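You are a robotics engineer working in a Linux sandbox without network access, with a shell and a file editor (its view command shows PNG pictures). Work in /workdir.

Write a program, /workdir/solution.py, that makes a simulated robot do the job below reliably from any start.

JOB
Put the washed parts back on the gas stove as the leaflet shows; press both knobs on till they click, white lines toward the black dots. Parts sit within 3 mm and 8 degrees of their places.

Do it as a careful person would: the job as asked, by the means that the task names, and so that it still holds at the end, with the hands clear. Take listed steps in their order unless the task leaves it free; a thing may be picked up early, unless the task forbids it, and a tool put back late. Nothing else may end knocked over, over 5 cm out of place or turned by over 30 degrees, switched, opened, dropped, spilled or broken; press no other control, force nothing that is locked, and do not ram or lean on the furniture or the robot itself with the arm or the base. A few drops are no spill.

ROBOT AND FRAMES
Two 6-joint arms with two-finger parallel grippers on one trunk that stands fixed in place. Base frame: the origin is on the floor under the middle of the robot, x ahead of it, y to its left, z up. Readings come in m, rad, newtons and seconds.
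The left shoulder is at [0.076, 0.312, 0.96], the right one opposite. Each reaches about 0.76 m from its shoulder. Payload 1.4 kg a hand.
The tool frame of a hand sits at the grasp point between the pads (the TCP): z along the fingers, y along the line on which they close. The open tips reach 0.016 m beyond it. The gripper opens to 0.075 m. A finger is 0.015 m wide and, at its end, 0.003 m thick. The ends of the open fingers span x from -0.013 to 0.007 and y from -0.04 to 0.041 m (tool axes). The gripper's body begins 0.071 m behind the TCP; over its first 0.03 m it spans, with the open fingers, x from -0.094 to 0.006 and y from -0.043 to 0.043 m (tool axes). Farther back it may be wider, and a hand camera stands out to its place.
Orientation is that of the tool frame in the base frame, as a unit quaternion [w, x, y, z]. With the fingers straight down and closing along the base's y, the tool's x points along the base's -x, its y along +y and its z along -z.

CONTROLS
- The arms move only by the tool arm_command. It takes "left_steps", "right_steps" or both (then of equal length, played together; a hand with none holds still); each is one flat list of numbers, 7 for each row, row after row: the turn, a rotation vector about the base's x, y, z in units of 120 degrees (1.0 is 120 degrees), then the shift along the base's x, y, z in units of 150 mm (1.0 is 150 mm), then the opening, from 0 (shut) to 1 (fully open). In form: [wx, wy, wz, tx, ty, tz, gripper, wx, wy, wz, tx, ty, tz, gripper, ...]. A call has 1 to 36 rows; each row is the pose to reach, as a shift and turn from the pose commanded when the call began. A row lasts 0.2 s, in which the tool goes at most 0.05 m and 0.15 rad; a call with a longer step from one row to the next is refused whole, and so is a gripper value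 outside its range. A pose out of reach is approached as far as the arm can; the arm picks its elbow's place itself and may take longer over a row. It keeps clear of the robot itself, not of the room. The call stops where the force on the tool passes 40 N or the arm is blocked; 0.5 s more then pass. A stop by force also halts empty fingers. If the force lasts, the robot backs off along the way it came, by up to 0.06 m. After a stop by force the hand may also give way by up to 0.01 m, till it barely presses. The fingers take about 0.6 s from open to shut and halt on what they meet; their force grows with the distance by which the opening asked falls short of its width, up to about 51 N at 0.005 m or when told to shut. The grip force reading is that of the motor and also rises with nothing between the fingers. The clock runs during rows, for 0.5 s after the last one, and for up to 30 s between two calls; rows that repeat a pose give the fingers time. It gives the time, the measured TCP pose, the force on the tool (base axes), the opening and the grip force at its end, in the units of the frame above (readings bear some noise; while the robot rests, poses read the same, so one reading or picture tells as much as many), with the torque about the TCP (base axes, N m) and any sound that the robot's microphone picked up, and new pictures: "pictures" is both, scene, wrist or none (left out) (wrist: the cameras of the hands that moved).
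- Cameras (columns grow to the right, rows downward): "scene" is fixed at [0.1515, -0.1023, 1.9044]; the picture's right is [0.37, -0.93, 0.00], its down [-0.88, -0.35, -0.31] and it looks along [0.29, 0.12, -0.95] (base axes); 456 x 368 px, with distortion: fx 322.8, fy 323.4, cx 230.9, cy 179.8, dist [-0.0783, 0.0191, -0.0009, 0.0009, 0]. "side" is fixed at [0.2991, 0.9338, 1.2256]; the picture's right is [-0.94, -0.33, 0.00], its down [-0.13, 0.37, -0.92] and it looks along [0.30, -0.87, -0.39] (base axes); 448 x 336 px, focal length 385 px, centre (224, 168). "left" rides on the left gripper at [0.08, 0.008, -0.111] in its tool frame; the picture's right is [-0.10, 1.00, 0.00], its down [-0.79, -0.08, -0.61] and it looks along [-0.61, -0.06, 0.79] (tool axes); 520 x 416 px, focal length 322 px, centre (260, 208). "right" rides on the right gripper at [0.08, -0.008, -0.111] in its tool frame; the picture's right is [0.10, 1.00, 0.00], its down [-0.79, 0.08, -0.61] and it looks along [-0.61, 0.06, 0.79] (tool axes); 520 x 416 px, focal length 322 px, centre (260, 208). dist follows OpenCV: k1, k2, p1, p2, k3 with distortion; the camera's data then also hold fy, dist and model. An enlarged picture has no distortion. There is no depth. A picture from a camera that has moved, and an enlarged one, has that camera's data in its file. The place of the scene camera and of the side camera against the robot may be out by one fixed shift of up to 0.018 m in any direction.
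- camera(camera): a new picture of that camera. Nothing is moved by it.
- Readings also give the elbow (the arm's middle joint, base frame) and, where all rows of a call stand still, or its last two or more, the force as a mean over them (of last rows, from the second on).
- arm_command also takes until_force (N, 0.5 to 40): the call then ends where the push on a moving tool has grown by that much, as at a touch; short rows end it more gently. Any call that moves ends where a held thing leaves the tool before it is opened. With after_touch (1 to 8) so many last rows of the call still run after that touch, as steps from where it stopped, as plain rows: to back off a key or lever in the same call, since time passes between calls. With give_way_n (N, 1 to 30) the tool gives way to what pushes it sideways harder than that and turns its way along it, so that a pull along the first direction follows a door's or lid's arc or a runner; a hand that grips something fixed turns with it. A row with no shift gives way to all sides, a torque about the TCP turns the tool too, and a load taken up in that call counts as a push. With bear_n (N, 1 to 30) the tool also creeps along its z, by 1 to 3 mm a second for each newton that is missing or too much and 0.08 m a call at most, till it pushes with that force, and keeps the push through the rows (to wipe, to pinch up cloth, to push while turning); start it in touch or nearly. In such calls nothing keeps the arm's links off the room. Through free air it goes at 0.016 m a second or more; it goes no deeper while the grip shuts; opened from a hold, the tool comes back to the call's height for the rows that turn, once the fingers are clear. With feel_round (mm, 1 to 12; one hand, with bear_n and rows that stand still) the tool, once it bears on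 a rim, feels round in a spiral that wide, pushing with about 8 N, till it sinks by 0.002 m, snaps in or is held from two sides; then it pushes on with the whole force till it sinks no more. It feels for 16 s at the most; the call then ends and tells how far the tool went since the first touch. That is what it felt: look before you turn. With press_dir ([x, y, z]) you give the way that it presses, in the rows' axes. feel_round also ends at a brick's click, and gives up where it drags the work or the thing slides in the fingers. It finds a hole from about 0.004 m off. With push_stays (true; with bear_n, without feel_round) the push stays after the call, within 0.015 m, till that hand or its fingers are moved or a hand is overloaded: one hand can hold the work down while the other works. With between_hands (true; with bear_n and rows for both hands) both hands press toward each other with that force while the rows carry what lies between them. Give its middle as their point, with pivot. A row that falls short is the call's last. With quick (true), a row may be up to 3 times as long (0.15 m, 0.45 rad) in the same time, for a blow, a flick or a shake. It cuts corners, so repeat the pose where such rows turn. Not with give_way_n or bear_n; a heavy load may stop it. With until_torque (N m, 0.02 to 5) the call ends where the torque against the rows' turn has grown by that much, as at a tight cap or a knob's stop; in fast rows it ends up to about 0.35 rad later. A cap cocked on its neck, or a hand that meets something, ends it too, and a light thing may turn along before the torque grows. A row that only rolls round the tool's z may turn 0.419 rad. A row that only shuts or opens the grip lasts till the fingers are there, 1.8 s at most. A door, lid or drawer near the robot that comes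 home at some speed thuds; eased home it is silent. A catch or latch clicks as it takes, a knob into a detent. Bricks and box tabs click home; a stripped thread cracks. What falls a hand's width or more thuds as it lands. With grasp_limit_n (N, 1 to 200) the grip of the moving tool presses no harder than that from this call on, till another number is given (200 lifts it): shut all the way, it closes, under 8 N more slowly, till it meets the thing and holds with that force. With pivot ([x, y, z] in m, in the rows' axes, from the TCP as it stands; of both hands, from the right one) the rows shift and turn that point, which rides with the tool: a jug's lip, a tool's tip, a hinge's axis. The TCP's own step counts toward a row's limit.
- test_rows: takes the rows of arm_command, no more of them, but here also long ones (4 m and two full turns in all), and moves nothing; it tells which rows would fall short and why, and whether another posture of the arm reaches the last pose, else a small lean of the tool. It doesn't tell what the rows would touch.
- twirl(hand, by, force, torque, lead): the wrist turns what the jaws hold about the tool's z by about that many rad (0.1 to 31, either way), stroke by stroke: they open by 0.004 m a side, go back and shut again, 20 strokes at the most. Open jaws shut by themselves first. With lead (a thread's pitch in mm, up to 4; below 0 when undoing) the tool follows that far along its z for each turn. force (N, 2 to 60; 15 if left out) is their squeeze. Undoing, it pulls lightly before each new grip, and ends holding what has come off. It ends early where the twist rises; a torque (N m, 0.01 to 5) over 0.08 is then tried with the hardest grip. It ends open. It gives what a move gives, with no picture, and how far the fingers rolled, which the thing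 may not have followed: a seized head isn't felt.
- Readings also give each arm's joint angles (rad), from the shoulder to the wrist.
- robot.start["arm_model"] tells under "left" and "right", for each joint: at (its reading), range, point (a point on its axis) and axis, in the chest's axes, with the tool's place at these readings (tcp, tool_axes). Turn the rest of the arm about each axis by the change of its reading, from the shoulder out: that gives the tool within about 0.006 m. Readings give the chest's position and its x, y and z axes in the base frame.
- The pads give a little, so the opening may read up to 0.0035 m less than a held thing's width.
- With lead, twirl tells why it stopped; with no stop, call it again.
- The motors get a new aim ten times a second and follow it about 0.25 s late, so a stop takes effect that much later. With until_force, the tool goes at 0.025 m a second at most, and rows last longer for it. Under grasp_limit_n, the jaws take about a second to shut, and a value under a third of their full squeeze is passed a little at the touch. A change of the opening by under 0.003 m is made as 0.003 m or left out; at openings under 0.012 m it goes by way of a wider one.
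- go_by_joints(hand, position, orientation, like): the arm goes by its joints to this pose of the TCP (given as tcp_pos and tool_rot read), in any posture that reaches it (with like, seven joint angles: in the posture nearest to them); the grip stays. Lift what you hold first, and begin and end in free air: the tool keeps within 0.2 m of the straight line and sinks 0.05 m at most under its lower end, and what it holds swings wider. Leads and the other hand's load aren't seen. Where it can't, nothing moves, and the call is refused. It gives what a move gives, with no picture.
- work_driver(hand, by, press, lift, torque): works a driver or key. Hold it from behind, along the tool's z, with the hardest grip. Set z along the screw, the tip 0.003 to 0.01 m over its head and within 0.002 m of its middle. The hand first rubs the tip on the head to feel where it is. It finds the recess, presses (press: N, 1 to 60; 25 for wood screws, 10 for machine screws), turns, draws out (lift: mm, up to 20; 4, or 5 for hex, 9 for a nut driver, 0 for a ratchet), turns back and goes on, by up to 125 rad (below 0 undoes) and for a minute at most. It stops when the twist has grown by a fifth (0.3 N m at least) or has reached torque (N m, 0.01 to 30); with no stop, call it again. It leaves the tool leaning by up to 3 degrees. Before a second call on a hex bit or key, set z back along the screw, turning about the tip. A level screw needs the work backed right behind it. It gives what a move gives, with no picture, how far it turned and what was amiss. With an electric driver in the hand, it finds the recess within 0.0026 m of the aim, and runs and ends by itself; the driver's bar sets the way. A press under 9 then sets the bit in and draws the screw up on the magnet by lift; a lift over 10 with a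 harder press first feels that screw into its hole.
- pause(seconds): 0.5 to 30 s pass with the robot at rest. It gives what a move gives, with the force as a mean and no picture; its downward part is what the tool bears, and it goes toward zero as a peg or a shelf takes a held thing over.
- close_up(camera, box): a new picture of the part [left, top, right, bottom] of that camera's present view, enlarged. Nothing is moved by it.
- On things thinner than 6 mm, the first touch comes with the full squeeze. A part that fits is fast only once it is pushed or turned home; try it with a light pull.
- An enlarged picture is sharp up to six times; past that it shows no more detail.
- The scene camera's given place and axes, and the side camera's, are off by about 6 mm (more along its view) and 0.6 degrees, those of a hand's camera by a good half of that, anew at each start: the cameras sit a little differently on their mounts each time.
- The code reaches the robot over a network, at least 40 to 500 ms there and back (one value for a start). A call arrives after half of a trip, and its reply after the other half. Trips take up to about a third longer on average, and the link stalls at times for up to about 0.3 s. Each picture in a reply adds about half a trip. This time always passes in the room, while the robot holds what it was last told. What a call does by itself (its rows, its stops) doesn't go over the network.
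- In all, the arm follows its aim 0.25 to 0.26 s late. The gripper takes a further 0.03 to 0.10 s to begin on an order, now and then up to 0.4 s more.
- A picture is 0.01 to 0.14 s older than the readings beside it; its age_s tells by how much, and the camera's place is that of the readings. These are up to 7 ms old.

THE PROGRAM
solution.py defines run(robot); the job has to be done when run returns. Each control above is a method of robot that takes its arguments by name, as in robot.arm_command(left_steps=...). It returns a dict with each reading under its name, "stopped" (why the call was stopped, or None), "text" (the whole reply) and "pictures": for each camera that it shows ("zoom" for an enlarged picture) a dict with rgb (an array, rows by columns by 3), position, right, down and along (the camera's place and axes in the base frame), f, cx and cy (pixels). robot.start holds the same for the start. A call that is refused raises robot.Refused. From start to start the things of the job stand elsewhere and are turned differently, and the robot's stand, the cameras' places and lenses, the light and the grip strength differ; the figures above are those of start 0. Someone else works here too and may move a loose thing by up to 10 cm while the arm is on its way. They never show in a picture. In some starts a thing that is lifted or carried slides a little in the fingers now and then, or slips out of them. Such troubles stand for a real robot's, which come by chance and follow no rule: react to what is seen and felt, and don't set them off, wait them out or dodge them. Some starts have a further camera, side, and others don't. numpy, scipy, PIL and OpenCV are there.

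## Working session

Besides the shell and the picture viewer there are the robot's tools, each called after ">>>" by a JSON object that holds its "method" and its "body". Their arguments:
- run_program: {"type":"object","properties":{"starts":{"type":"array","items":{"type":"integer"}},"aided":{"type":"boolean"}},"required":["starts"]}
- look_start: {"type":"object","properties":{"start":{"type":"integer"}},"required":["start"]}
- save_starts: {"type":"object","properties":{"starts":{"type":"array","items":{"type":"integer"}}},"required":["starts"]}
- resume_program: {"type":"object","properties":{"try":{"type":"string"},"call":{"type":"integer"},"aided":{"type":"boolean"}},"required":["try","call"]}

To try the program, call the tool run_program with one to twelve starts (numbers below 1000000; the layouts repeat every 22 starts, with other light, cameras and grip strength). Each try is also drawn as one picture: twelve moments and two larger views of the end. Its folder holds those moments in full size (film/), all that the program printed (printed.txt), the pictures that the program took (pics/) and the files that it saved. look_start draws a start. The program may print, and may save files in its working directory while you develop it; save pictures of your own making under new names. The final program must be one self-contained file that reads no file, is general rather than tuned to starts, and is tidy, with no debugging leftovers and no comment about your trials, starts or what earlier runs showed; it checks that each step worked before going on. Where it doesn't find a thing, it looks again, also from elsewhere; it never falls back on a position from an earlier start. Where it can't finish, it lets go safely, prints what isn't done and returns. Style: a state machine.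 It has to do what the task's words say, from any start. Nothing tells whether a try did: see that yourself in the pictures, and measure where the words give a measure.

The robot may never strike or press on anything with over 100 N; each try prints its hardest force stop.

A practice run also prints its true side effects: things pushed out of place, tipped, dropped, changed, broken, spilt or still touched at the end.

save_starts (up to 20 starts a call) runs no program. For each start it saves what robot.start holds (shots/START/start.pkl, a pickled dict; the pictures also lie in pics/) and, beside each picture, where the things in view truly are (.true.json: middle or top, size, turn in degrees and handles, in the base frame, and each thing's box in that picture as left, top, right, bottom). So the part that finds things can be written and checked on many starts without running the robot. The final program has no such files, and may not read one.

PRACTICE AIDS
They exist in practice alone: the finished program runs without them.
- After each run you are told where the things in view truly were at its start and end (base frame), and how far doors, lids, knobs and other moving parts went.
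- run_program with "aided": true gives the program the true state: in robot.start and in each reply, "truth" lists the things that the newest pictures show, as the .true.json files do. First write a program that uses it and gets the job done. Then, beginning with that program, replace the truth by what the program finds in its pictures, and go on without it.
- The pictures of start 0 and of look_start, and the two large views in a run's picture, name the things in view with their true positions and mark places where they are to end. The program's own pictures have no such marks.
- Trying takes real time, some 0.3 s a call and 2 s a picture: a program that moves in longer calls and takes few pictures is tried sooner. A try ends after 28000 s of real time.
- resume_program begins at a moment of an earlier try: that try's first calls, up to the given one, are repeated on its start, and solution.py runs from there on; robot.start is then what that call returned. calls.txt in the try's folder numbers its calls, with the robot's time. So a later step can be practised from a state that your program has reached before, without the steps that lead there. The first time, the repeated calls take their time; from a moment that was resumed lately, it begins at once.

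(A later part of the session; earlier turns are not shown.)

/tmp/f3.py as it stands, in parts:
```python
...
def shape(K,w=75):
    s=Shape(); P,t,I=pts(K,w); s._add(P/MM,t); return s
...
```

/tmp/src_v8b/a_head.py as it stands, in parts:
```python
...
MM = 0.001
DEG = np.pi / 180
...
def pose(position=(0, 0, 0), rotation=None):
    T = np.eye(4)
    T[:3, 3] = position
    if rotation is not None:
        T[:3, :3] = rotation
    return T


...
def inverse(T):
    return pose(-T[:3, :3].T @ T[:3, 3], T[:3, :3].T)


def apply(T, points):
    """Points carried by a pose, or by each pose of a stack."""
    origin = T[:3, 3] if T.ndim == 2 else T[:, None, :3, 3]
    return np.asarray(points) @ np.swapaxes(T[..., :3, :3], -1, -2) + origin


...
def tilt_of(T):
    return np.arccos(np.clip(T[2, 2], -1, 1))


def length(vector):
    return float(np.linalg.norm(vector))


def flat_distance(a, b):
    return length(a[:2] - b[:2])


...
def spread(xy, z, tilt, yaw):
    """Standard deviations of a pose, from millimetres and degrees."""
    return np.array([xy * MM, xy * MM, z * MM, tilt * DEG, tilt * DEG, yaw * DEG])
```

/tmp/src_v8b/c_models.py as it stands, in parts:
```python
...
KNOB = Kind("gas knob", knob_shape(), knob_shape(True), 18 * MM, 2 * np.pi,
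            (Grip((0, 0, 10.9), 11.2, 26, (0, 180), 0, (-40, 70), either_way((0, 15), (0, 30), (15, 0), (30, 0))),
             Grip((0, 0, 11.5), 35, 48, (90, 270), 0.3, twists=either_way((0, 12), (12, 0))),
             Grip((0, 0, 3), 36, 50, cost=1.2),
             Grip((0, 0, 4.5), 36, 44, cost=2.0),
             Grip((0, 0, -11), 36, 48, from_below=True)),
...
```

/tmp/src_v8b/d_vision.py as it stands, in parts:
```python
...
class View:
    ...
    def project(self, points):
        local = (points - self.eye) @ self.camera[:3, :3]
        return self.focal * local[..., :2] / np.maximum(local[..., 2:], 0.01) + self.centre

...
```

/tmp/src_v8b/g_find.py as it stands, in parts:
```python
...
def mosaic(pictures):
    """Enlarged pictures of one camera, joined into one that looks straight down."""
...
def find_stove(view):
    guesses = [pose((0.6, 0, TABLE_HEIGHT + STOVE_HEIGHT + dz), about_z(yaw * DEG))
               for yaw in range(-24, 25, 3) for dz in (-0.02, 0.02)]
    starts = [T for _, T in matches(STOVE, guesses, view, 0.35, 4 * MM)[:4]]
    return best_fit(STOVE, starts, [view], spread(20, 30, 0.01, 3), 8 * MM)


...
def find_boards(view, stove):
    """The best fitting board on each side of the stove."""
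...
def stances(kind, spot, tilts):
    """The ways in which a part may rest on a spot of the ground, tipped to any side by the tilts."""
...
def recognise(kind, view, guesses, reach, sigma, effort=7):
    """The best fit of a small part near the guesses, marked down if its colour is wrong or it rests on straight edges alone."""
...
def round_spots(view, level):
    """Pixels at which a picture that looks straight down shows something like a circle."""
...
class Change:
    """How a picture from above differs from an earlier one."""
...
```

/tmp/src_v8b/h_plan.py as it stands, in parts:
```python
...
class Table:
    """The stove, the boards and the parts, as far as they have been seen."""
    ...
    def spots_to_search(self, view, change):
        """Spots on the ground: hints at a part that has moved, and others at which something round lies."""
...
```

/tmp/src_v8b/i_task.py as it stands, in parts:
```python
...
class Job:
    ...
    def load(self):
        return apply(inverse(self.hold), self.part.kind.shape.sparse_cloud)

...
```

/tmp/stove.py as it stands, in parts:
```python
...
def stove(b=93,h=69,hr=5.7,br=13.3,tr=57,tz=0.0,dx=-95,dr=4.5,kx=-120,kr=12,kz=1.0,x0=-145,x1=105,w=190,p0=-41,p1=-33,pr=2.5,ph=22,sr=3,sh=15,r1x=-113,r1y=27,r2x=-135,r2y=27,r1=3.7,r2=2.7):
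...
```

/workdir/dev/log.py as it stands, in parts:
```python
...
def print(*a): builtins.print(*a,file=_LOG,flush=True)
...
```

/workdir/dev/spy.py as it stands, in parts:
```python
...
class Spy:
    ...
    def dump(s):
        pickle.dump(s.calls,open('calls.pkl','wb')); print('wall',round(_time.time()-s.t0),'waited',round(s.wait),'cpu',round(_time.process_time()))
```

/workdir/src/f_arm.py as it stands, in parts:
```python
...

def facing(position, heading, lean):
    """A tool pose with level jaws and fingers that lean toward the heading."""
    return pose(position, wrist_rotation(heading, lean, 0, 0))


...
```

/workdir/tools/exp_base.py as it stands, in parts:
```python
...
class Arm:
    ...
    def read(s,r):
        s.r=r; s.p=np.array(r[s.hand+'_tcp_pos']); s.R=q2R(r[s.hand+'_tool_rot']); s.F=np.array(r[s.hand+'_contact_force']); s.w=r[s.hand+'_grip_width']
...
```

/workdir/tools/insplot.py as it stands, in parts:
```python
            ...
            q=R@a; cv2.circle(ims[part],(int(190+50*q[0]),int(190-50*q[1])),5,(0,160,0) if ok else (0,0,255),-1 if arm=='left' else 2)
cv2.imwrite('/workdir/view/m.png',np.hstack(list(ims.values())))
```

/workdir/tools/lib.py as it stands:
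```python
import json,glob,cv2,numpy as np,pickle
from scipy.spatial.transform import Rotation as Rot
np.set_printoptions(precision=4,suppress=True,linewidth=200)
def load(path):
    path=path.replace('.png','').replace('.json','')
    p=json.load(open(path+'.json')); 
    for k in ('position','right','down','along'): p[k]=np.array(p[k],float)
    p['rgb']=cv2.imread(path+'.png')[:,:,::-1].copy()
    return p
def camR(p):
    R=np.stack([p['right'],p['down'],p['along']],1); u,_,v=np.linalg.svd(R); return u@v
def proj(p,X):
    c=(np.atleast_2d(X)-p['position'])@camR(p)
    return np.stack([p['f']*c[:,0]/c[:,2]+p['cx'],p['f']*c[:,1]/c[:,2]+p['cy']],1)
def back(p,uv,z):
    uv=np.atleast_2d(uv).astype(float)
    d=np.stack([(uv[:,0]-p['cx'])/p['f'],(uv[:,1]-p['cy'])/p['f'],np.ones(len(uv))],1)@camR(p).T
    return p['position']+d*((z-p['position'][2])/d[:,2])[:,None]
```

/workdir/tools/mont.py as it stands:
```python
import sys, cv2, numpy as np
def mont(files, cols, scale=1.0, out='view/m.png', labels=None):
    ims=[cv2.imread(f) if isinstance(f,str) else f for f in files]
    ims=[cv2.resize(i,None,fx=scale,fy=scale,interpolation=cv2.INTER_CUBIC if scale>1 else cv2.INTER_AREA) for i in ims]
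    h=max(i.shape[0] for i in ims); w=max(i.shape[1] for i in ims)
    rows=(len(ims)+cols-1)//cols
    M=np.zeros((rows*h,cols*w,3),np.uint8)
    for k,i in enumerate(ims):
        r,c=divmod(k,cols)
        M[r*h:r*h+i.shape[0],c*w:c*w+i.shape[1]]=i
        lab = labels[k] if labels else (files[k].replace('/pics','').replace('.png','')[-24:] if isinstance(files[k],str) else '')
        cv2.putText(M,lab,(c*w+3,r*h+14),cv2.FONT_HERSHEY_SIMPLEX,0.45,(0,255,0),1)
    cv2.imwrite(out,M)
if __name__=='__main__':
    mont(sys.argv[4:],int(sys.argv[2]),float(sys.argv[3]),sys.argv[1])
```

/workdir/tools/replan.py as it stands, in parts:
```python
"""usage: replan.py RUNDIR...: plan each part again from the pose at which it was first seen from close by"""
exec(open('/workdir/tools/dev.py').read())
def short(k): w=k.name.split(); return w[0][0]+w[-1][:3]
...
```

```bash
cd /workdir; ls runs/029_start71; ls runs/029_start71/pics | wc -l; sed -n '425,632p' runs/029_start71/calls.txt | awk '{printf "%s:%s:%s ", $1,int($2),substr($4,1,3)}'; echo; ls runs/029_start71/pics | tail -150 | grep png | tr '\n' ' '
```

```text
calls.txt
film
film.png
pics
printed.txt
solution.py
530
425:778:arm 426:779:arm 427:780:arm 428:782:pau 429:783:clo 430:785:arm 431:786:arm 432:787:arm 433:789:arm 434:790:arm 435:791:arm 436:793:arm 437:795:pau 438:795:clo 439:796:cam 440:804:arm 441:810:arm 442:812:pau 443:812:clo 444:837:arm 445:837:clo 446:837:clo 447:838:clo 448:838:clo 449:839:clo 450:839:clo 451:840:clo 452:840:clo 453:841:clo 454:876:arm 455:878:pau 456:878:clo 457:900:arm 458:900:clo 459:901:clo 460:901:clo 461:902:clo 462:902:clo 463:903:clo 464:903:clo 465:904:clo 466:904:clo 467:940:arm 468:942:pau 469:942:clo 470:961:arm 471:961:clo 472:962:clo 473:962:clo 474:963:clo 475:963:clo 476:964:clo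 477:964:clo 478:965:clo 479:965:clo 480:1000:arm 481:1002:pau 482:1003:clo 483:1021:arm 484:1021:clo 485:1022:clo 486:1022:clo 487:1023:clo 488:1023:clo 489:1024:clo 490:1024:clo 491:1025:clo 492:1025:clo 493:1060:arm 494:1062:pau 495:1062:clo 496:1085:arm 497:1086:clo 498:1086:clo 499:1087:clo 500:1087:clo 501:1087:clo 502:1088:clo 503:1088:clo 504:1089:clo 505:1089:clo 506:1124:arm 507:1126:pau 508:1127:clo 509:1148:arm 510:1148:clo 511:1149:clo 512:1149:clo 513:1150:clo 514:1150:clo 515:1151:clo 516:1151:clo 517:1152:clo 518:1152:clo 519:1187:arm 520:1189:pau 521:1190:clo 522:1212:arm 523:1213:clo 524:1213:clo 525:1213:clo 526:1214:clo 527:1215:clo 528:1215:clo 529:1215:clo 530:1216:clo 531:1216:clo 532:1251:arm 533:1254:pau 534:1254:cam 535:1258:arm 536:1260:pau 537:1261:cam 538:1266:arm 539:1268:pau 540:1268:cam 541:1273:arm 542:1275:pau 543:1275:clo 544:1301:arm 545:1301:clo 546:1302:clo 547:1302:clo 548:1303:clo 549:1303:clo 550:1304:clo 551:1304:clo 552:1305:clo 553:1305:clo 554:1340:arm 555:1342:pau 556:1342:cam 557:1346:arm 558:1349:pau 559:1349:cam 560:1354:arm 561:1356:pau 562:1356:cam 563:1361:arm 564:1363:pau 565:1364:clo 566:1387:arm 567:1388:clo 568:1388:clo 569:1389:clo 570:1389:clo 571:1390:clo 572:1390:clo 573:1391:clo 574:1391:clo 575:1392:clo 576:1427:arm 577:1429:pau 578:1429:cam 579:1433:arm 580:1435:pau 581:1435:cam 582:1440:arm 583:1442:pau 584:1443:cam 585:1447:arm 586:1449:pau 587:1449:clo 588:1476:arm 589:1476:clo 590:1476:clo 591:1477:clo 592:1477:clo 593:1478:clo 594:1478:clo 595:1479:clo 596:1479:clo 597:1480:clo 598:1515:arm 599:1517:pau 600:1517:cam 601:1521:arm 602:1523:pau 603:1523:cam 604:1528:arm 605:1530:pau 606:1531:cam 607:1536:arm 608:1538:pau 609:1538:clo 610:1563:arm 611:1563:clo 612:1564:clo 613:1564:clo 614:1565:clo 615:1565:clo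 616:1566:clo 617:1566:clo 618:1567:clo 619:1567:clo 620:1601:arm 621:1603:pau 622:1604:clo 623:1624:arm 624:1624:clo 625:1625:clo 626:1625:clo 627:1626:clo 628:1626:clo 629:1627:clo 630:1627:clo 631:1628:clo 632:1628:clo 
566_zoom.png 567_zoom.png 568_zoom.png 572_zoom.png 574_zoom.png 575_zoom.png 576_zoom.png 577_zoom.png 578_zoom.png 579_zoom.png 580_zoom.png 581_zoom.png 582_zoom.png 586_right.png 589_right.png 592_right.png 595_zoom.png 597_zoom.png 598_zoom.png 599_zoom.png 600_zoom.png 601_zoom.png 602_zoom.png 603_zoom.png 604_zoom.png 605_zoom.png 609_right.png 612_right.png 615_right.png 618_zoom.png 620_zoom.png 621_zoom.png 622_zoom.png 623_zoom.png 624_zoom.png 625_zoom.png 626_zoom.png 627_zoom.png 628_zoom.png 632_right.png 635_right.png 638_right.png 641_zoom.png 643_zoom.png 644_zoom.png 645_zoom.png 646_zoom.png 647_zoom.png 648_zoom.png 649_zoom.png 650_zoom.png 651_zoom.png 655_right.png 658_right.png 661_right.png 664_zoom.png 666_zoom.png 667_zoom.png 668_zoom.png 669_zoom.png 670_zoom.png 671_zoom.png 672_zoom.png 673_zoom.png 674_zoom.png 678_zoom.png 680_zoom.png 681_zoom.png 682_zoom.png 683_zoom.png 684_zoom.png 685_zoom.png 686_zoom.png 687_zoom.png 688_zoom.png 
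```

View /workdir/runs/029_start71/film.png

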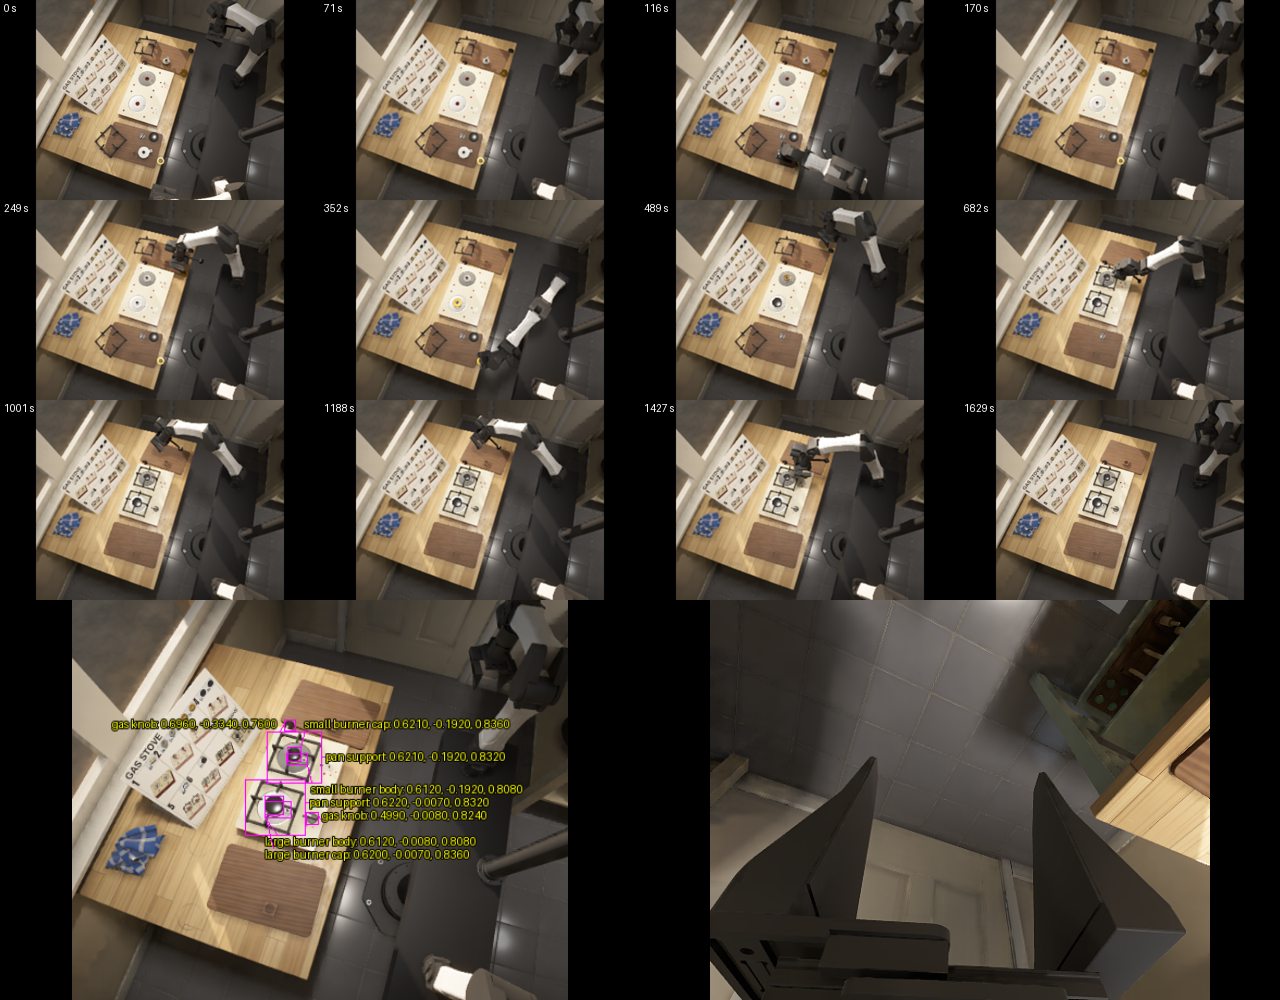

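```bash
cd /workdir && rm -f view/m.png; cat > /tmp/s18.py <<'E'
import json,glob,cv2,numpy as np
fs=sorted(glob.glob('/workdir/runs/029_start71/pics/*_zoom.json'))
out=[]
for f in fs:
    n=int(f.split('/')[-1][:3]); j=json.load(open(f))
    if n<470: continue
    pos=np.array(j['position'] if 'position' in j else j['pos'])
    if pos[2]<1.5:
        al=np.array(j['along']); 
        im=cv2.imread(f.replace('.json','.png')); h,w=im.shape[:2]
        ray=al+np.array(j['right'])*(w/2-j['cx'])/j['f']+np.array(j['down'])*(h/2-j['cy'])/j['f']
        hit=pos+ray*(0.76-pos[2])/ray[2]
        print(n,hit.round(3)); im=cv2.resize(im,(390,312)); cv2.putText(im,f'{n} {hit[0]:.3f} {hit[1]:.3f}',(4,16),0,0.55,(0,255,0),1); out.append(im)
while len(out)%4: out.append(out[0]*0)
cv2.imwrite('/workdir/view/m.png',np.vstack([np.hstack(out[i:i+4]) for i in range(0,len(out),4)]))
E
python /tmp/s18.py; cat runs/029_start71/pics/688_zoom.json; ls runs/029_start71/pics | grep png | head -40 | tr '\n' ' '
```

```text
473 [ 0.633 -0.022  0.76 ]
482 [ 0.593 -0.015  0.76 ]
488 [ 0.811 -0.405  0.76 ]
502 [ 0.665 -0.482  0.76 ]
516 [ 0.745 -0.369  0.76 ]
530 [ 0.626 -0.453  0.76 ]
544 [ 0.629 -0.416  0.76 ]
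558 [ 0.55  -0.357  0.76 ]
572 [ 0.659 -0.487  0.76 ]
595 [ 0.748 -0.367  0.76 ]
618 [ 0.626 -0.46   0.76 ]
641 [ 0.622 -0.419  0.76 ]
664 [ 0.681 -0.308  0.76 ]
678 [ 0.424 -0.329  0.76 ]
{"position": [0.3733, 0.2912, 1.8499], "right": [-0.9526, -0.3042, 0.0], "down": [-0.2838, 0.889, -0.3594], "along": [0.1093, -0.3424, -0.9332], "f": 1013.6, "cx": 606.3, "cy": 379.2, "age_s": 0.047}000_left.png 000_right.png 000_scene.png 000_side.png 001_left.png 002_right.png 006_zoom.png 007_zoom.png 009_zoom.png 010_zoom.png 011_zoom.png 012_zoom.png 013_zoom.png 014_zoom.png 015_zoom.png 019_right.png 023_right.png 027_right.png 033_left.png 037_left.png 041_left.png 045_zoom.png 049_zoom.png 059_zoom.png 063_zoom.png 064_left.png 070_zoom.png 071_left.png 079_zoom.png 085_zoom.png 086_left.png 091_zoom.png 095_zoom.png 103_zoom.png 107_zoom.png 108_right.png 115_zoom.png 116_right.png 120_zoom.png 121_right.png 
```

View /workdir/view/m.png

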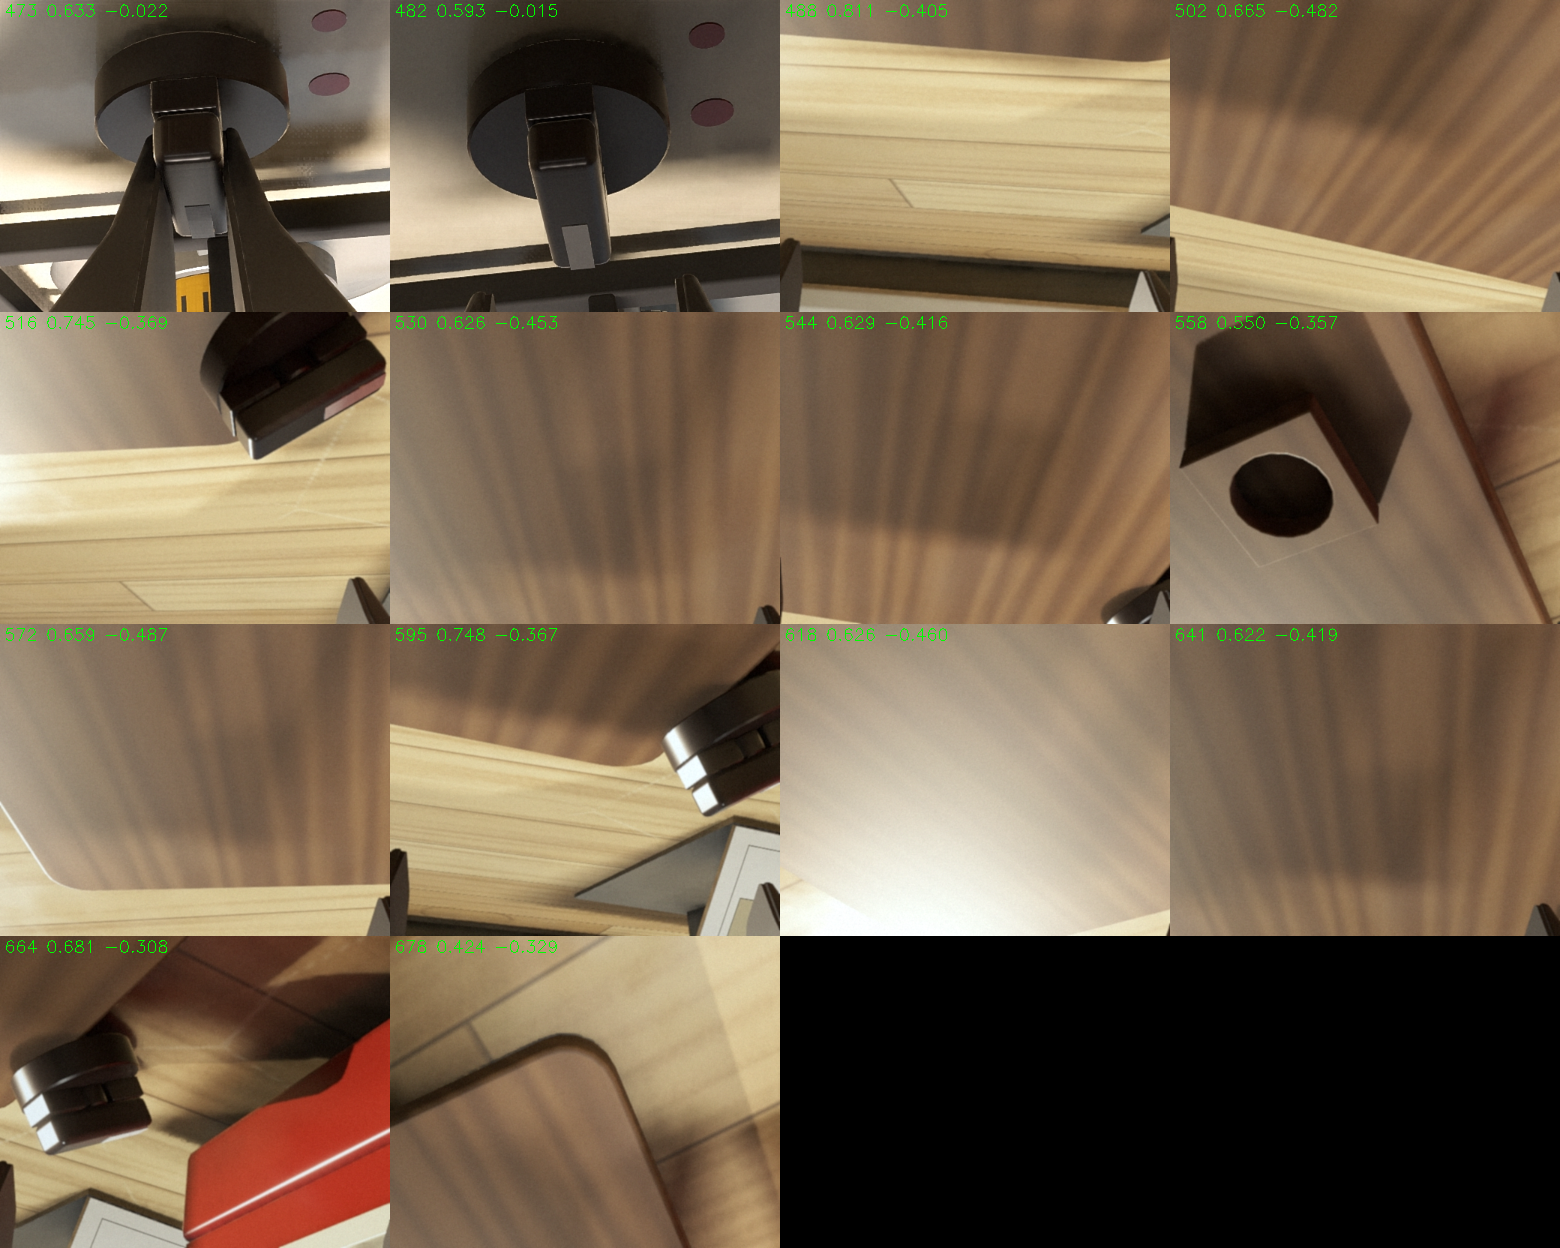

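```bash
cd /workdir && rm -f view/m.png; cat tools/dev.py | head -30; cat > /tmp/s19.py <<'E'
exec(open('/workdir/tools/dev.py').read())
import json,glob,time
def pics(run):
    out=[]
    for f in sorted(glob.glob(f'/workdir/runs/{run}/pics/*_zoom.json')):
        j=json.load(open(f)); j['n']=int(f.split('/')[-1][:3]); j['file']=f.replace('.json','.png'); out.append(j)
    return out
def load(j): return dict(j,rgb=cv2.imread(j['file'])[...,::-1].copy())
def mosaics(run):
    groups=[[]]
    for j in pics(run):
        if j['position'][2]>1.5: groups[-1].append(j)
        elif groups[-1]: groups.append([])
    return [g for g in groups if g]
E
cat > /tmp/s20.py <<'E'
exec(open('/tmp/s19.py').read())
G=mosaics('029_start71'); print([(g[0]['n'],len(g)) for g in G])
vs=[mosaic([load(j) for j in g]) for g in (G[0],G[1],G[-1])]
pickle.dump([(v.rgb,v.camera,v.focal,v.centre) for v in vs],open('/tmp/m71.pkl','wb'))
out=[]
for v in vs:
    u,w=v.project(np.array([[0.696,-0.334,0.76]]))[0].astype(int)
    out.append(cv2.resize(np.clip(v.rgb[w-90:w+90,u-90:u+90],0,255).astype(np.uint8)[...,::-1],None,fx=2.4,fy=2.4,interpolation=cv2.INTER_CUBIC))
top=np.hstack(out); full=np.clip(vs[1].rgb,0,255).astype(np.uint8)[...,::-1]; full=cv2.resize(full,(top.shape[1],int(full.shape[0]*top.shape[1]/full.shape[1])))
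cv2.imwrite('/workdir/view/m.png',np.vstack([top,full]))
E
python /tmp/s20.py
```

```text
import sys,os,glob,pickle,json,time
sys.path.insert(0,'/workdir/tools')
for _f in sorted(glob.glob('/workdir/src/*.py')): exec(compile(open(_f).read(),_f,'exec'))
from lib import load
from mont import mont
np.set_printoptions(precision=4,suppress=True,linewidth=200)
def draw(view,items,scale=1.0,gain=1.0,crop=None):
    im=cv2.resize(np.clip(255*(view.rgb[:,:,::-1]/255.)**(1/gain),0,255).astype(np.uint8),None,fx=scale,fy=scale,interpolation=cv2.INTER_CUBIC)
    allp=[]
    for k,(shape,T) in enumerate(items):
        P,t=view.visible_edges(shape,T)
        if len(P)==0: continue
        px,n=view.trace(T,P,t); allp.append(px)
        for p in px: cv2.circle(im,tuple(np.round(((p+0.5)*scale-0.5)*8).astype(int)),7,[(0,255,0),(255,0,255),(255,255,0),(0,128,255)][k%4],-1,cv2.LINE_AA,3)
    if crop and allp:
        px=allp[0]*scale; c=(px.min(0)+px.max(0))/2; h=max((px.max(0)-px.min(0)).max()*0.65,20)
        M=np.array([[crop/2/h,0,crop/2-c[0]*crop/2/h],[0,crop/2/h,crop/2-c[1]*crop/2/h]])
        im=cv2.warpAffine(im,M,(crop,crop))
    return im
def bundle(build,par,free,obs,sig=None,iters=6,window=1.0,verbose=True):
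    """obs: list of [views,T]; refine the shape's parameters and all poses"""
    par=dict(par); sig=spread(20,20,10,10) if sig is None else sig
    for it in range(iters):
        shape=build(**par); H=np.zeros((len(free),)*2); g=np.zeros(len(free)); sc=[]
        alts=[build(**(par|{k:par[k]+1e-4})) for k in free]
        for o in obs:
            f=refine(shape,o[1],o[0],sig,window=window*MM,rounds=5); o[1]=T=f.pose; sc.append(f.score)
            A=np.zeros((6+len(free),)*2); b=np.zeros(6+len(free))
            for view in o[0]:
                eye=apply(inverse(T),view.eye)
[(6, 9), (490, 9), (504, 9), (518, 9), (532, 9), (546, 9), (560, 9), (574, 9), (597, 9), (620, 9), (643, 9), (666, 9), (680, 9)]
```

View /workdir/view/m.png

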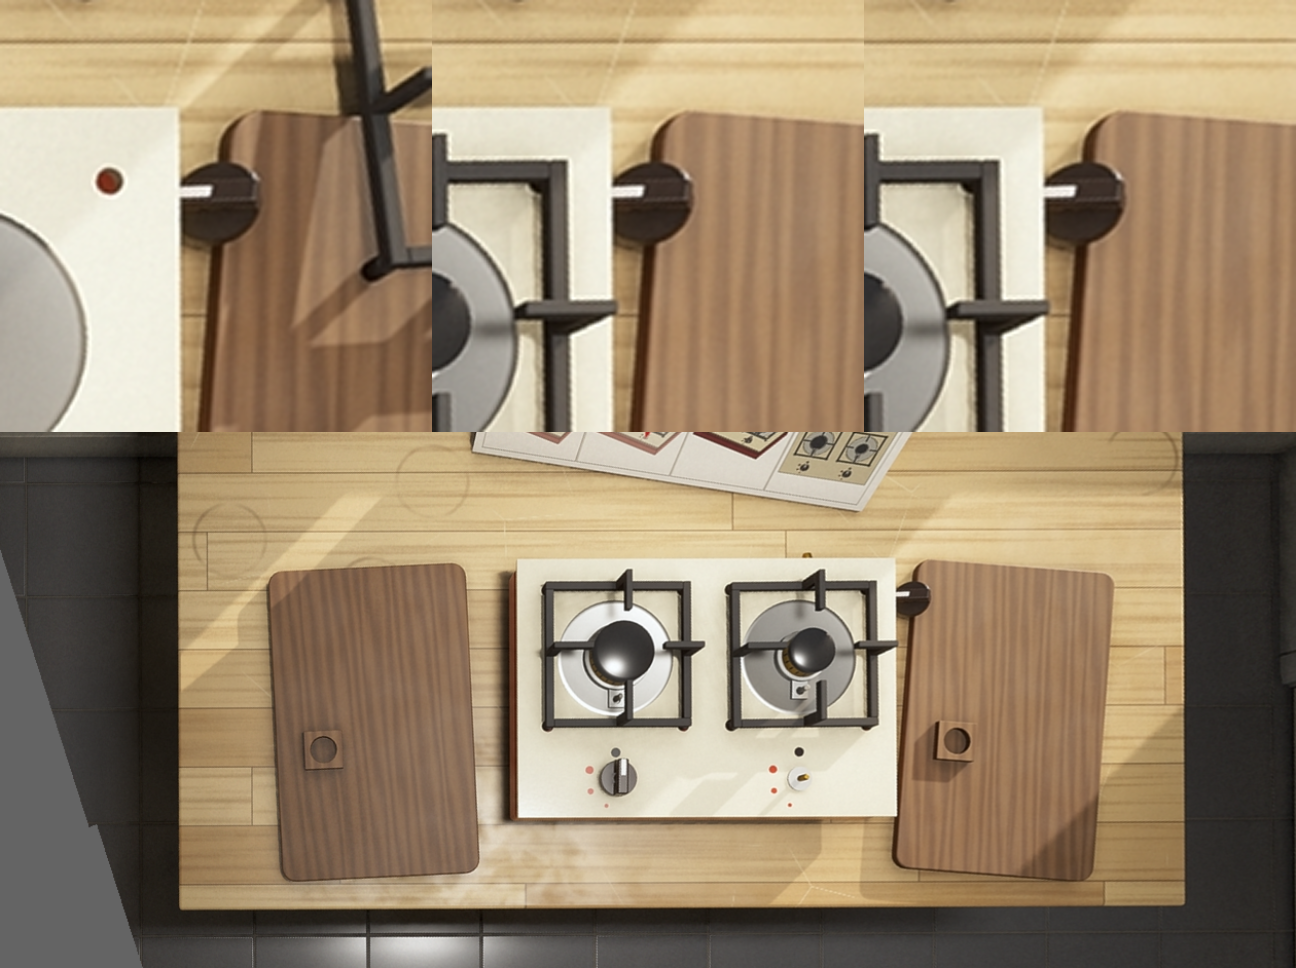

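```bash
cd /workdir && cat src/d_vision.py | grep -v '  #D$'; cat > /tmp/s21.py <<'E'
exec(open('/tmp/s19.py').read())
G=mosaics('029_start71'); v0,v1=[mosaic([load(j) for j in g]) for g in G[:2]]
st=find_stove(v0); tb=Table(st.pose,[f.pose for f in find_boards(v0,st.pose) if f.score>0.3]); S=inverse(tb.stove)
print(tb.stove[:3,3])
for v in (v0,v1):
    px=round_spots(v,tb.level+0.026); t=v.project(apply(tb.stove,np.array([[0.075,-0.234,-0.05]])))[0]
    print(len(px),[(i,(p-t).round()) for i,p in enumerate(px) if length(p-t)<40])
    hints,spots=tb.spots_to_search(v,Change(v,v0))
    near=[(i,s) for i,s in enumerate(spots) if flat_distance(apply(S,s),np.array([0.075,-0.234]))<0.05]; print(len(spots),[(i,apply(S,s).round(3)) for i,s in near])
    for i,s in near:
        for tl,e in (((0,30),3),(range(0,61,20),4)):
            f=recognise(KNOB,v,stances(KNOB,s,tl),10*MM,spread(5,2,6,10),e); print(f.score,f.merit,f.credit,f.breadth,tilt_of(f.pose)/DEG,apply(S,f.pose[:3,3]))
E
python /tmp/s21.py
```

```text
# ---------------------------------------------------------------- seeing

COLOUR_MIX = np.array([[1, 1, 1], [2.2, 0, -2.2], [-1.2, 2.4, -1.2]], np.float32) / 3
DIRECTIONS = np.array([wave(np.arange(0, 180, 15) * DEG) for wave in (np.cos, np.sin)])


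class View:
    """One picture, its camera's pose in the world, and what stands in front of the camera."""

    def __init__(self, picture, correction=np.eye(4), screens=()):
        u, _, v = np.linalg.svd(np.stack([picture["right"], picture["down"], picture["along"]], 1))
        self.reported = pose(picture["position"], u @ v)
        self.camera = correction @ self.reported
        self.focal = picture["f"]
        self.centre = np.array([picture["cx"], picture["cy"]]) - 0.5
        self.rgb = np.asarray(picture["rgb"])
        self.size = np.array(self.rgb.shape[1::-1])
        self.screens = list(screens)
        self._slopes = {}
        self._fields = {}

    @property
    def eye(self):
        return self.camera[:3, 3]

    def project(self, points):
        local = (points - self.eye) @ self.camera[:3, :3]
        return self.focal * local[..., :2] / np.maximum(local[..., 2:], 0.01) + self.centre

    def ray(self, pixel):
        direction = self.camera[:3, :3] @ np.r_[(pixel - self.centre) / self.focal, 1]
        return direction / length(direction)

    def on_level(self, pixel, z):
        ray = self.ray(pixel)
        return self.eye + ray * (z - self.eye[2]) / ray[2]

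    def inside(self, pixels, border=3):
        return np.all((pixels > border) & (pixels < self.size - 1 - border), -1)

    def scale(self, point):
        """Pixels per metre at a point."""
        return self.focal / max((point - self.eye) @ self.camera[:3, 2], 0.03)

    def colours(self, points):
        """The logarithm of the picture's colour at each point."""
        pixels = self.project(points).astype(np.float32)
        return np.log(cv2.remap(self.rgb, pixels[None], None, cv2.INTER_LINEAR)[0] + 25.0)

    def slopes(self, blur):
        """Colour gradients along the columns and the rows, scaled by the picture's own grain."""
        if blur not in self._slopes:
            colours = cv2.GaussianBlur(np.log(self.rgb + np.float32(25)) @ COLOUR_MIX.T, (0, 0), blur)
            du, dv = (cv2.Sobel(colours, -1, *order) / 8 for order in ((1, 0), (0, 1)))
            grain = np.median(np.sqrt(np.sum(du[::3, ::3] ** 2 + dv[::3, ::3] ** 2, 2)))
            unit = 2.0 * grain + 0.006 / blur
            self._slopes[blur] = du / unit, dv / unit
        return self._slopes[blur]

    def field(self, shrink):
        """Edge directions as doubled angles, smoothed and thinned out by a whole factor."""
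        if shrink not in self._fields:
            du, dv = self.slopes(1.0 if shrink < 3 else 1.6)
            uu, vv, uv = np.sum(du * du, 2), np.sum(dv * dv, 2), np.sum(du * dv, 2)
            directions = np.dstack([uu - vv, 2 * uv]) / (uu + vv + 2.0)[..., None]
            smooth = cv2.GaussianBlur(directions, (0, 0), 0.7 * shrink)
            self._fields[shrink] = np.ascontiguousarray(smooth[::shrink, ::shrink]) * max(1.0, 0.45 * shrink)
        return self._fields[shrink]

    def visible_edges(self, shape, T):
        """A shape's edge points and tangents, in its own frame, that this picture should show."""
        points, tangents = shape.edges(apply(inverse(T), self.eye))
        world = apply(T, points)
        keep = self.inside(self.project(world)) & ((world - self.eye) @ self.camera[:3, 2] > 0.03)
        for screen, place, margin in self.screens:
            back = inverse(place)
            keep[keep] = ~screen.hides(apply(back, world[keep]), apply(back, self.eye), margin)
        return points[keep], tangents[keep]

    def trace(self, T, points, tangents):
        """Pixels of edge points and the edges' normals there."""
        pixels = self.project(apply(T, points))
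        run = self.project(apply(T, points + 0.1 * MM * tangents)) - pixels
        return pixels, np.c_[-run[:, 1], run[:, 0]] / (np.linalg.norm(run, axis=1)[:, None] + 1e-12)

    def profiles(self, pixels, normals, offsets, blur):
        """How strong an edge of the right direction is at each offset along each normal."""
        spots = (pixels[:, None] + offsets[:, None] * normals[:, None]).astype(np.float32)
        du, dv = (cv2.remap(s, spots, None, cv2.INTER_LINEAR) for s in self.slopes(blur))
        nu, nv = normals[:, 0, None, None], normals[:, 1, None, None]
        across, along = np.sum((du * nu + dv * nv) ** 2, 2), np.sum((dv * nu - du * nv) ** 2, 2)
        return np.sqrt(np.maximum(across - 3 * along, 0))

    def nearest_edges(self, pixels, normals, window):
        """Offset to the most likely edge along each normal, and the faith in it from 0 to 1."""
        stride = max(0.75, window / 8)
        offsets = np.arange(-int(window / stride) - 2, int(window / stride) + 3) * stride
        strength = self.profiles(pixels, normals, offsets, 1.0 if window < 12 else 1.6)
        before, middle, after = strength[:, :-2], strength[:, 1:-1], strength[:, 2:]
        peaks = (middle > before) & (middle >= after)
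        exact = offsets[1:-1] + stride * np.where(peaks, 0.5 * (after - before) / (2 * middle - before - after + 1e-9), 0)
        faith = peaks * middle ** 2 / (middle ** 2 + 1.5) * np.exp(-2.0 * (exact / window) ** 2)
        best = np.arange(len(pixels)), np.argmax(faith * (middle + 1e-6) ** 0.25, 1)
        return exact[best], faith[best]


@dataclass
class Fit:
    pose: np.ndarray
    score: float = 0.0          # share of the expected edges that are really there
    merit: float = 0.0          # millimetres of edge explained, less a toll for all that is expected
    information: np.ndarray = field(default_factory=lambda: np.zeros((6, 6)))
    breadth: float = 0.0        # millimetres of edge found in the direction that has least
    toll: float = 0.0           # for what is known to speak against it

    @property
    def credit(self):
        """The merit, less the toll and another for lying aslant, which loose parts seldom do."""
        return self.merit - self.toll - 12 * np.sin(tilt_of(self.pose))

    @property
    def covariance(self):
        return np.linalg.inv(self.information + np.diag(spread(50, 50, 30, 30) ** -2))


def refine(shape, start, views, sigma, prior=None, window=3 * MM, rounds=9):
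    """Pull a shape's edges onto the pictures' edges, held to the prior pose by sigma."""
    T, prior = start, start if prior is None else prior
    stiffness = np.diag(sigma ** -2.0) if sigma.ndim == 1 else np.linalg.inv(sigma)
    for index in range(rounds):
        if index % 3 == 0:
            samples = [view.visible_edges(shape, T) for view in views]
        information, pull, seen = np.zeros((6, 6)), np.zeros(6), []
        for view, (points, tangents) in zip(views, samples):
            if len(points) < 8:
                continue
            scale = view.scale(apply(T, points.mean(0)))
            finest = max(1.6, 0.45 * MM * scale)
            widest = max(finest, window * scale)
            width = widest * (finest / widest) ** min(1.0, index / max(rounds - 3, 1))
            pixels, normals = view.trace(T, points, tangents)
            offsets, faith = view.nearest_edges(pixels, normals, width)
            world = apply(T, points)
            local = (world - view.eye) @ view.camera[:3, :3]
            rate = np.c_[normals, -np.sum(normals * local[:, :2], 1) / local[:, 2]] * view.focal / local[:, 2:]
            rate = rate @ view.camera[:3, :3].T
            jacobian = np.c_[rate, np.cross(world - T[:3, 3], rate)]
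            weights = faith / (0.3 * width) ** 2 * min(1.0, 60 / len(points))
            information += jacobian.T @ (weights[:, None] * jacobian)
            pull += jacobian.T @ (weights * offsets)
            seen.append((pixels / (scale * MM), normals, faith))
        if not seen:
            return Fit(T)
        T = nudged(T, np.linalg.solve(information + stiffness, pull + stiffness @ difference(prior, T)))
    shares, normals, faith = map(np.concatenate, zip(*[(edge_shares(spots), *others) for spots, *others in seen]))
    breadth = np.min((shares * faith) @ (normals @ DIRECTIONS) ** 4)
    return Fit(T, float(faith.mean()), float(shares @ (faith - 0.3)), information, breadth)


def edge_shares(spots, blur=1.3):
    """The length of edge that each spot stands for, where edges that coincide count once."""
    pairs = cKDTree(spots).query_pairs(3 * blur, output_type="ndarray")
    nearness = np.exp(-0.5 * np.sum((spots[pairs[:, 0]] - spots[pairs[:, 1]]) ** 2, 1) / blur ** 2)
    return blur * np.sqrt(2 * np.pi) / (1 + np.bincount(pairs.ravel(), np.repeat(nearness, 2), len(spots)))


def best_fit(shape, starts, views, sigma, window, prior=None):
    fits = [refine(shape, T, views, sigma, prior, window) for T in starts]
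    return max(fits, key=lambda fit: fit.merit, default=Fit(np.eye(4)))


def polish(shape, fit, views, sigma, hop, tries, prior=None):
    """Shake a fit out of a near miss: restart it from random poses that look much the same."""
    for step in np.random.default_rng(0).normal(size=(tries, 6)) * hop:
        start = nudged(fit.pose, step)
        for _, shift in best_shifts(shape, start, views[0], 3 * hop[0], 1.2 * MM):
            other = refine(shape, swung(start, views[0], shift), views, sigma, prior, 2 * MM)
            fit = other if other.merit > fit.merit else fit
    return fit


def best_shifts(shape, T, view, reach, cell, count=1):
    """Slide a shape's outline over a picture: the best (score, pixel shift) pairs."""
    points, tangents = view.visible_edges(shape, T)
    if len(points) < 12:
        return []
    scale = view.scale(apply(T, points.mean(0)))
    shrink = int(np.clip(round(cell * scale), 1, 12))
    pixels, normals = view.trace(T, points, tangents)
    cells = np.round(pixels / shrink).astype(int)
    low = cells.min(0)
    stencil = np.zeros((*(cells.max(0) - low + 1)[::-1], 2), np.float32)
    doubled = np.c_[normals[:, 0] ** 2 - normals[:, 1] ** 2, 2 * normals[:, 0] * normals[:, 1]]
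    np.add.at(stencil, (cells[:, 1] - low[1], cells[:, 0] - low[0]), doubled / len(cells))
    radius = min(int(reach * scale / shrink) + 1, int(view.size[0] / shrink))
    padded = cv2.copyMakeBorder(view.field(shrink), *[radius] * 4, cv2.BORDER_CONSTANT)
    area = padded[low[1]:low[1] + stencil.shape[0] + 2 * radius, low[0]:low[0] + stencil.shape[1] + 2 * radius]
    scores = cv2.matchTemplate(area, stencil, cv2.TM_CCORR)
    found = []
    for _ in range(count):
        _, score, _, at = cv2.minMaxLoc(scores)
        found.append((score, (np.array(at) - radius) * shrink))
        cv2.circle(scores, at, 4, -1.0, -1)
    return found


def swung(T, view, shift):
    """A pose turned about the camera so that its picture moves by the pixel shift."""
    pixel = np.clip(view.project(T[:3, 3]), 0, view.size)
    R = turn(np.cross(view.ray(pixel), view.ray(pixel + shift)))
    return pose(view.eye - R @ view.eye, R) @ T

[ 0.6259 -0.0935  0.8204]
668 [(11, array([0., 1.])), (72, array([ 18., -25.])), (141, array([ -6., -25.])), (155, array([18., 29.])), (447, array([-26., -29.])), (542, array([12., -9.])), (544, array([ -8., -11.])), (627, array([-2., 15.]))]
30 [(9, array([ 0.074, -0.235, -0.069]))]
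0.34711431750596167 11.408456203345466 7.943244691955416 14.60527848017836 16.784189967017145 [ 0.0752 -0.2406 -0.0637]
0.3496216631950487 12.045458059029148 8.602029368267631 14.852665084513015 16.67558778076678 [ 0.0757 -0.2415 -0.0654]
567 [(7, array([0., 1.])), (48, array([ 16., -25.])), (76, array([-22.,  19.])), (225, array([12., 25.])), (322, array([ -6., -25.])), (444, array([-24.,   5.])), (454, array([ -8., -11.])), (491, array([-6., 15.])), (502, array([-26., -27.]))]
30 [(4, array([ 0.074, -0.235, -0.069])), (6, array([ 0.039, -0.209, -0.069])), (16, array([ 0.102, -0.253, -0.069])), (28, array([ 0.055, -0.211, -0.069]))]
0.3379646919411947 12.071974613932387 6.940443686150604 13.9347220711693 25.31709419096318 [ 0.0748 -0.2387 -0.0605]
0.34562687815446225 19.93596711775444 14.135212377800489 15.503840815848202 28.907450988868593 [ 0.0735 -0.2379 -0.0586]
0.3805056631758368 13.081017757483256 6.615178506237159 22.94762921068678 32.60334296503114 [ 0.0416 -0.215  -0.058 ]
0.38238573969843553 13.388934636819885 6.900086494974402 22.916747276917388 32.73384724189882 [ 0.0408 -0.2136 -0.0555]
0.23394598244453105 -15.542199247008616 -19.96684222578621 7.704173648308304 21.636713310750576 [ 0.0994 -0.2559 -0.061 ]
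0.3049528850301465 -12.269264992137824 -19.791555271742332 18.167930014223046 38.81865497000075 [ 0.0948 -0.2378 -0.0578]
0.3804939556272148 13.070611753022298 6.603828561024444 22.943439777765406 32.608693163936266 [ 0.0415 -0.215  -0.058 ]
0.38265510011924975 13.499241560174559 7.010569026147273 22.999578611647653 32.73285048801971 [ 0.0408 -0.2136 -0.0555]
```

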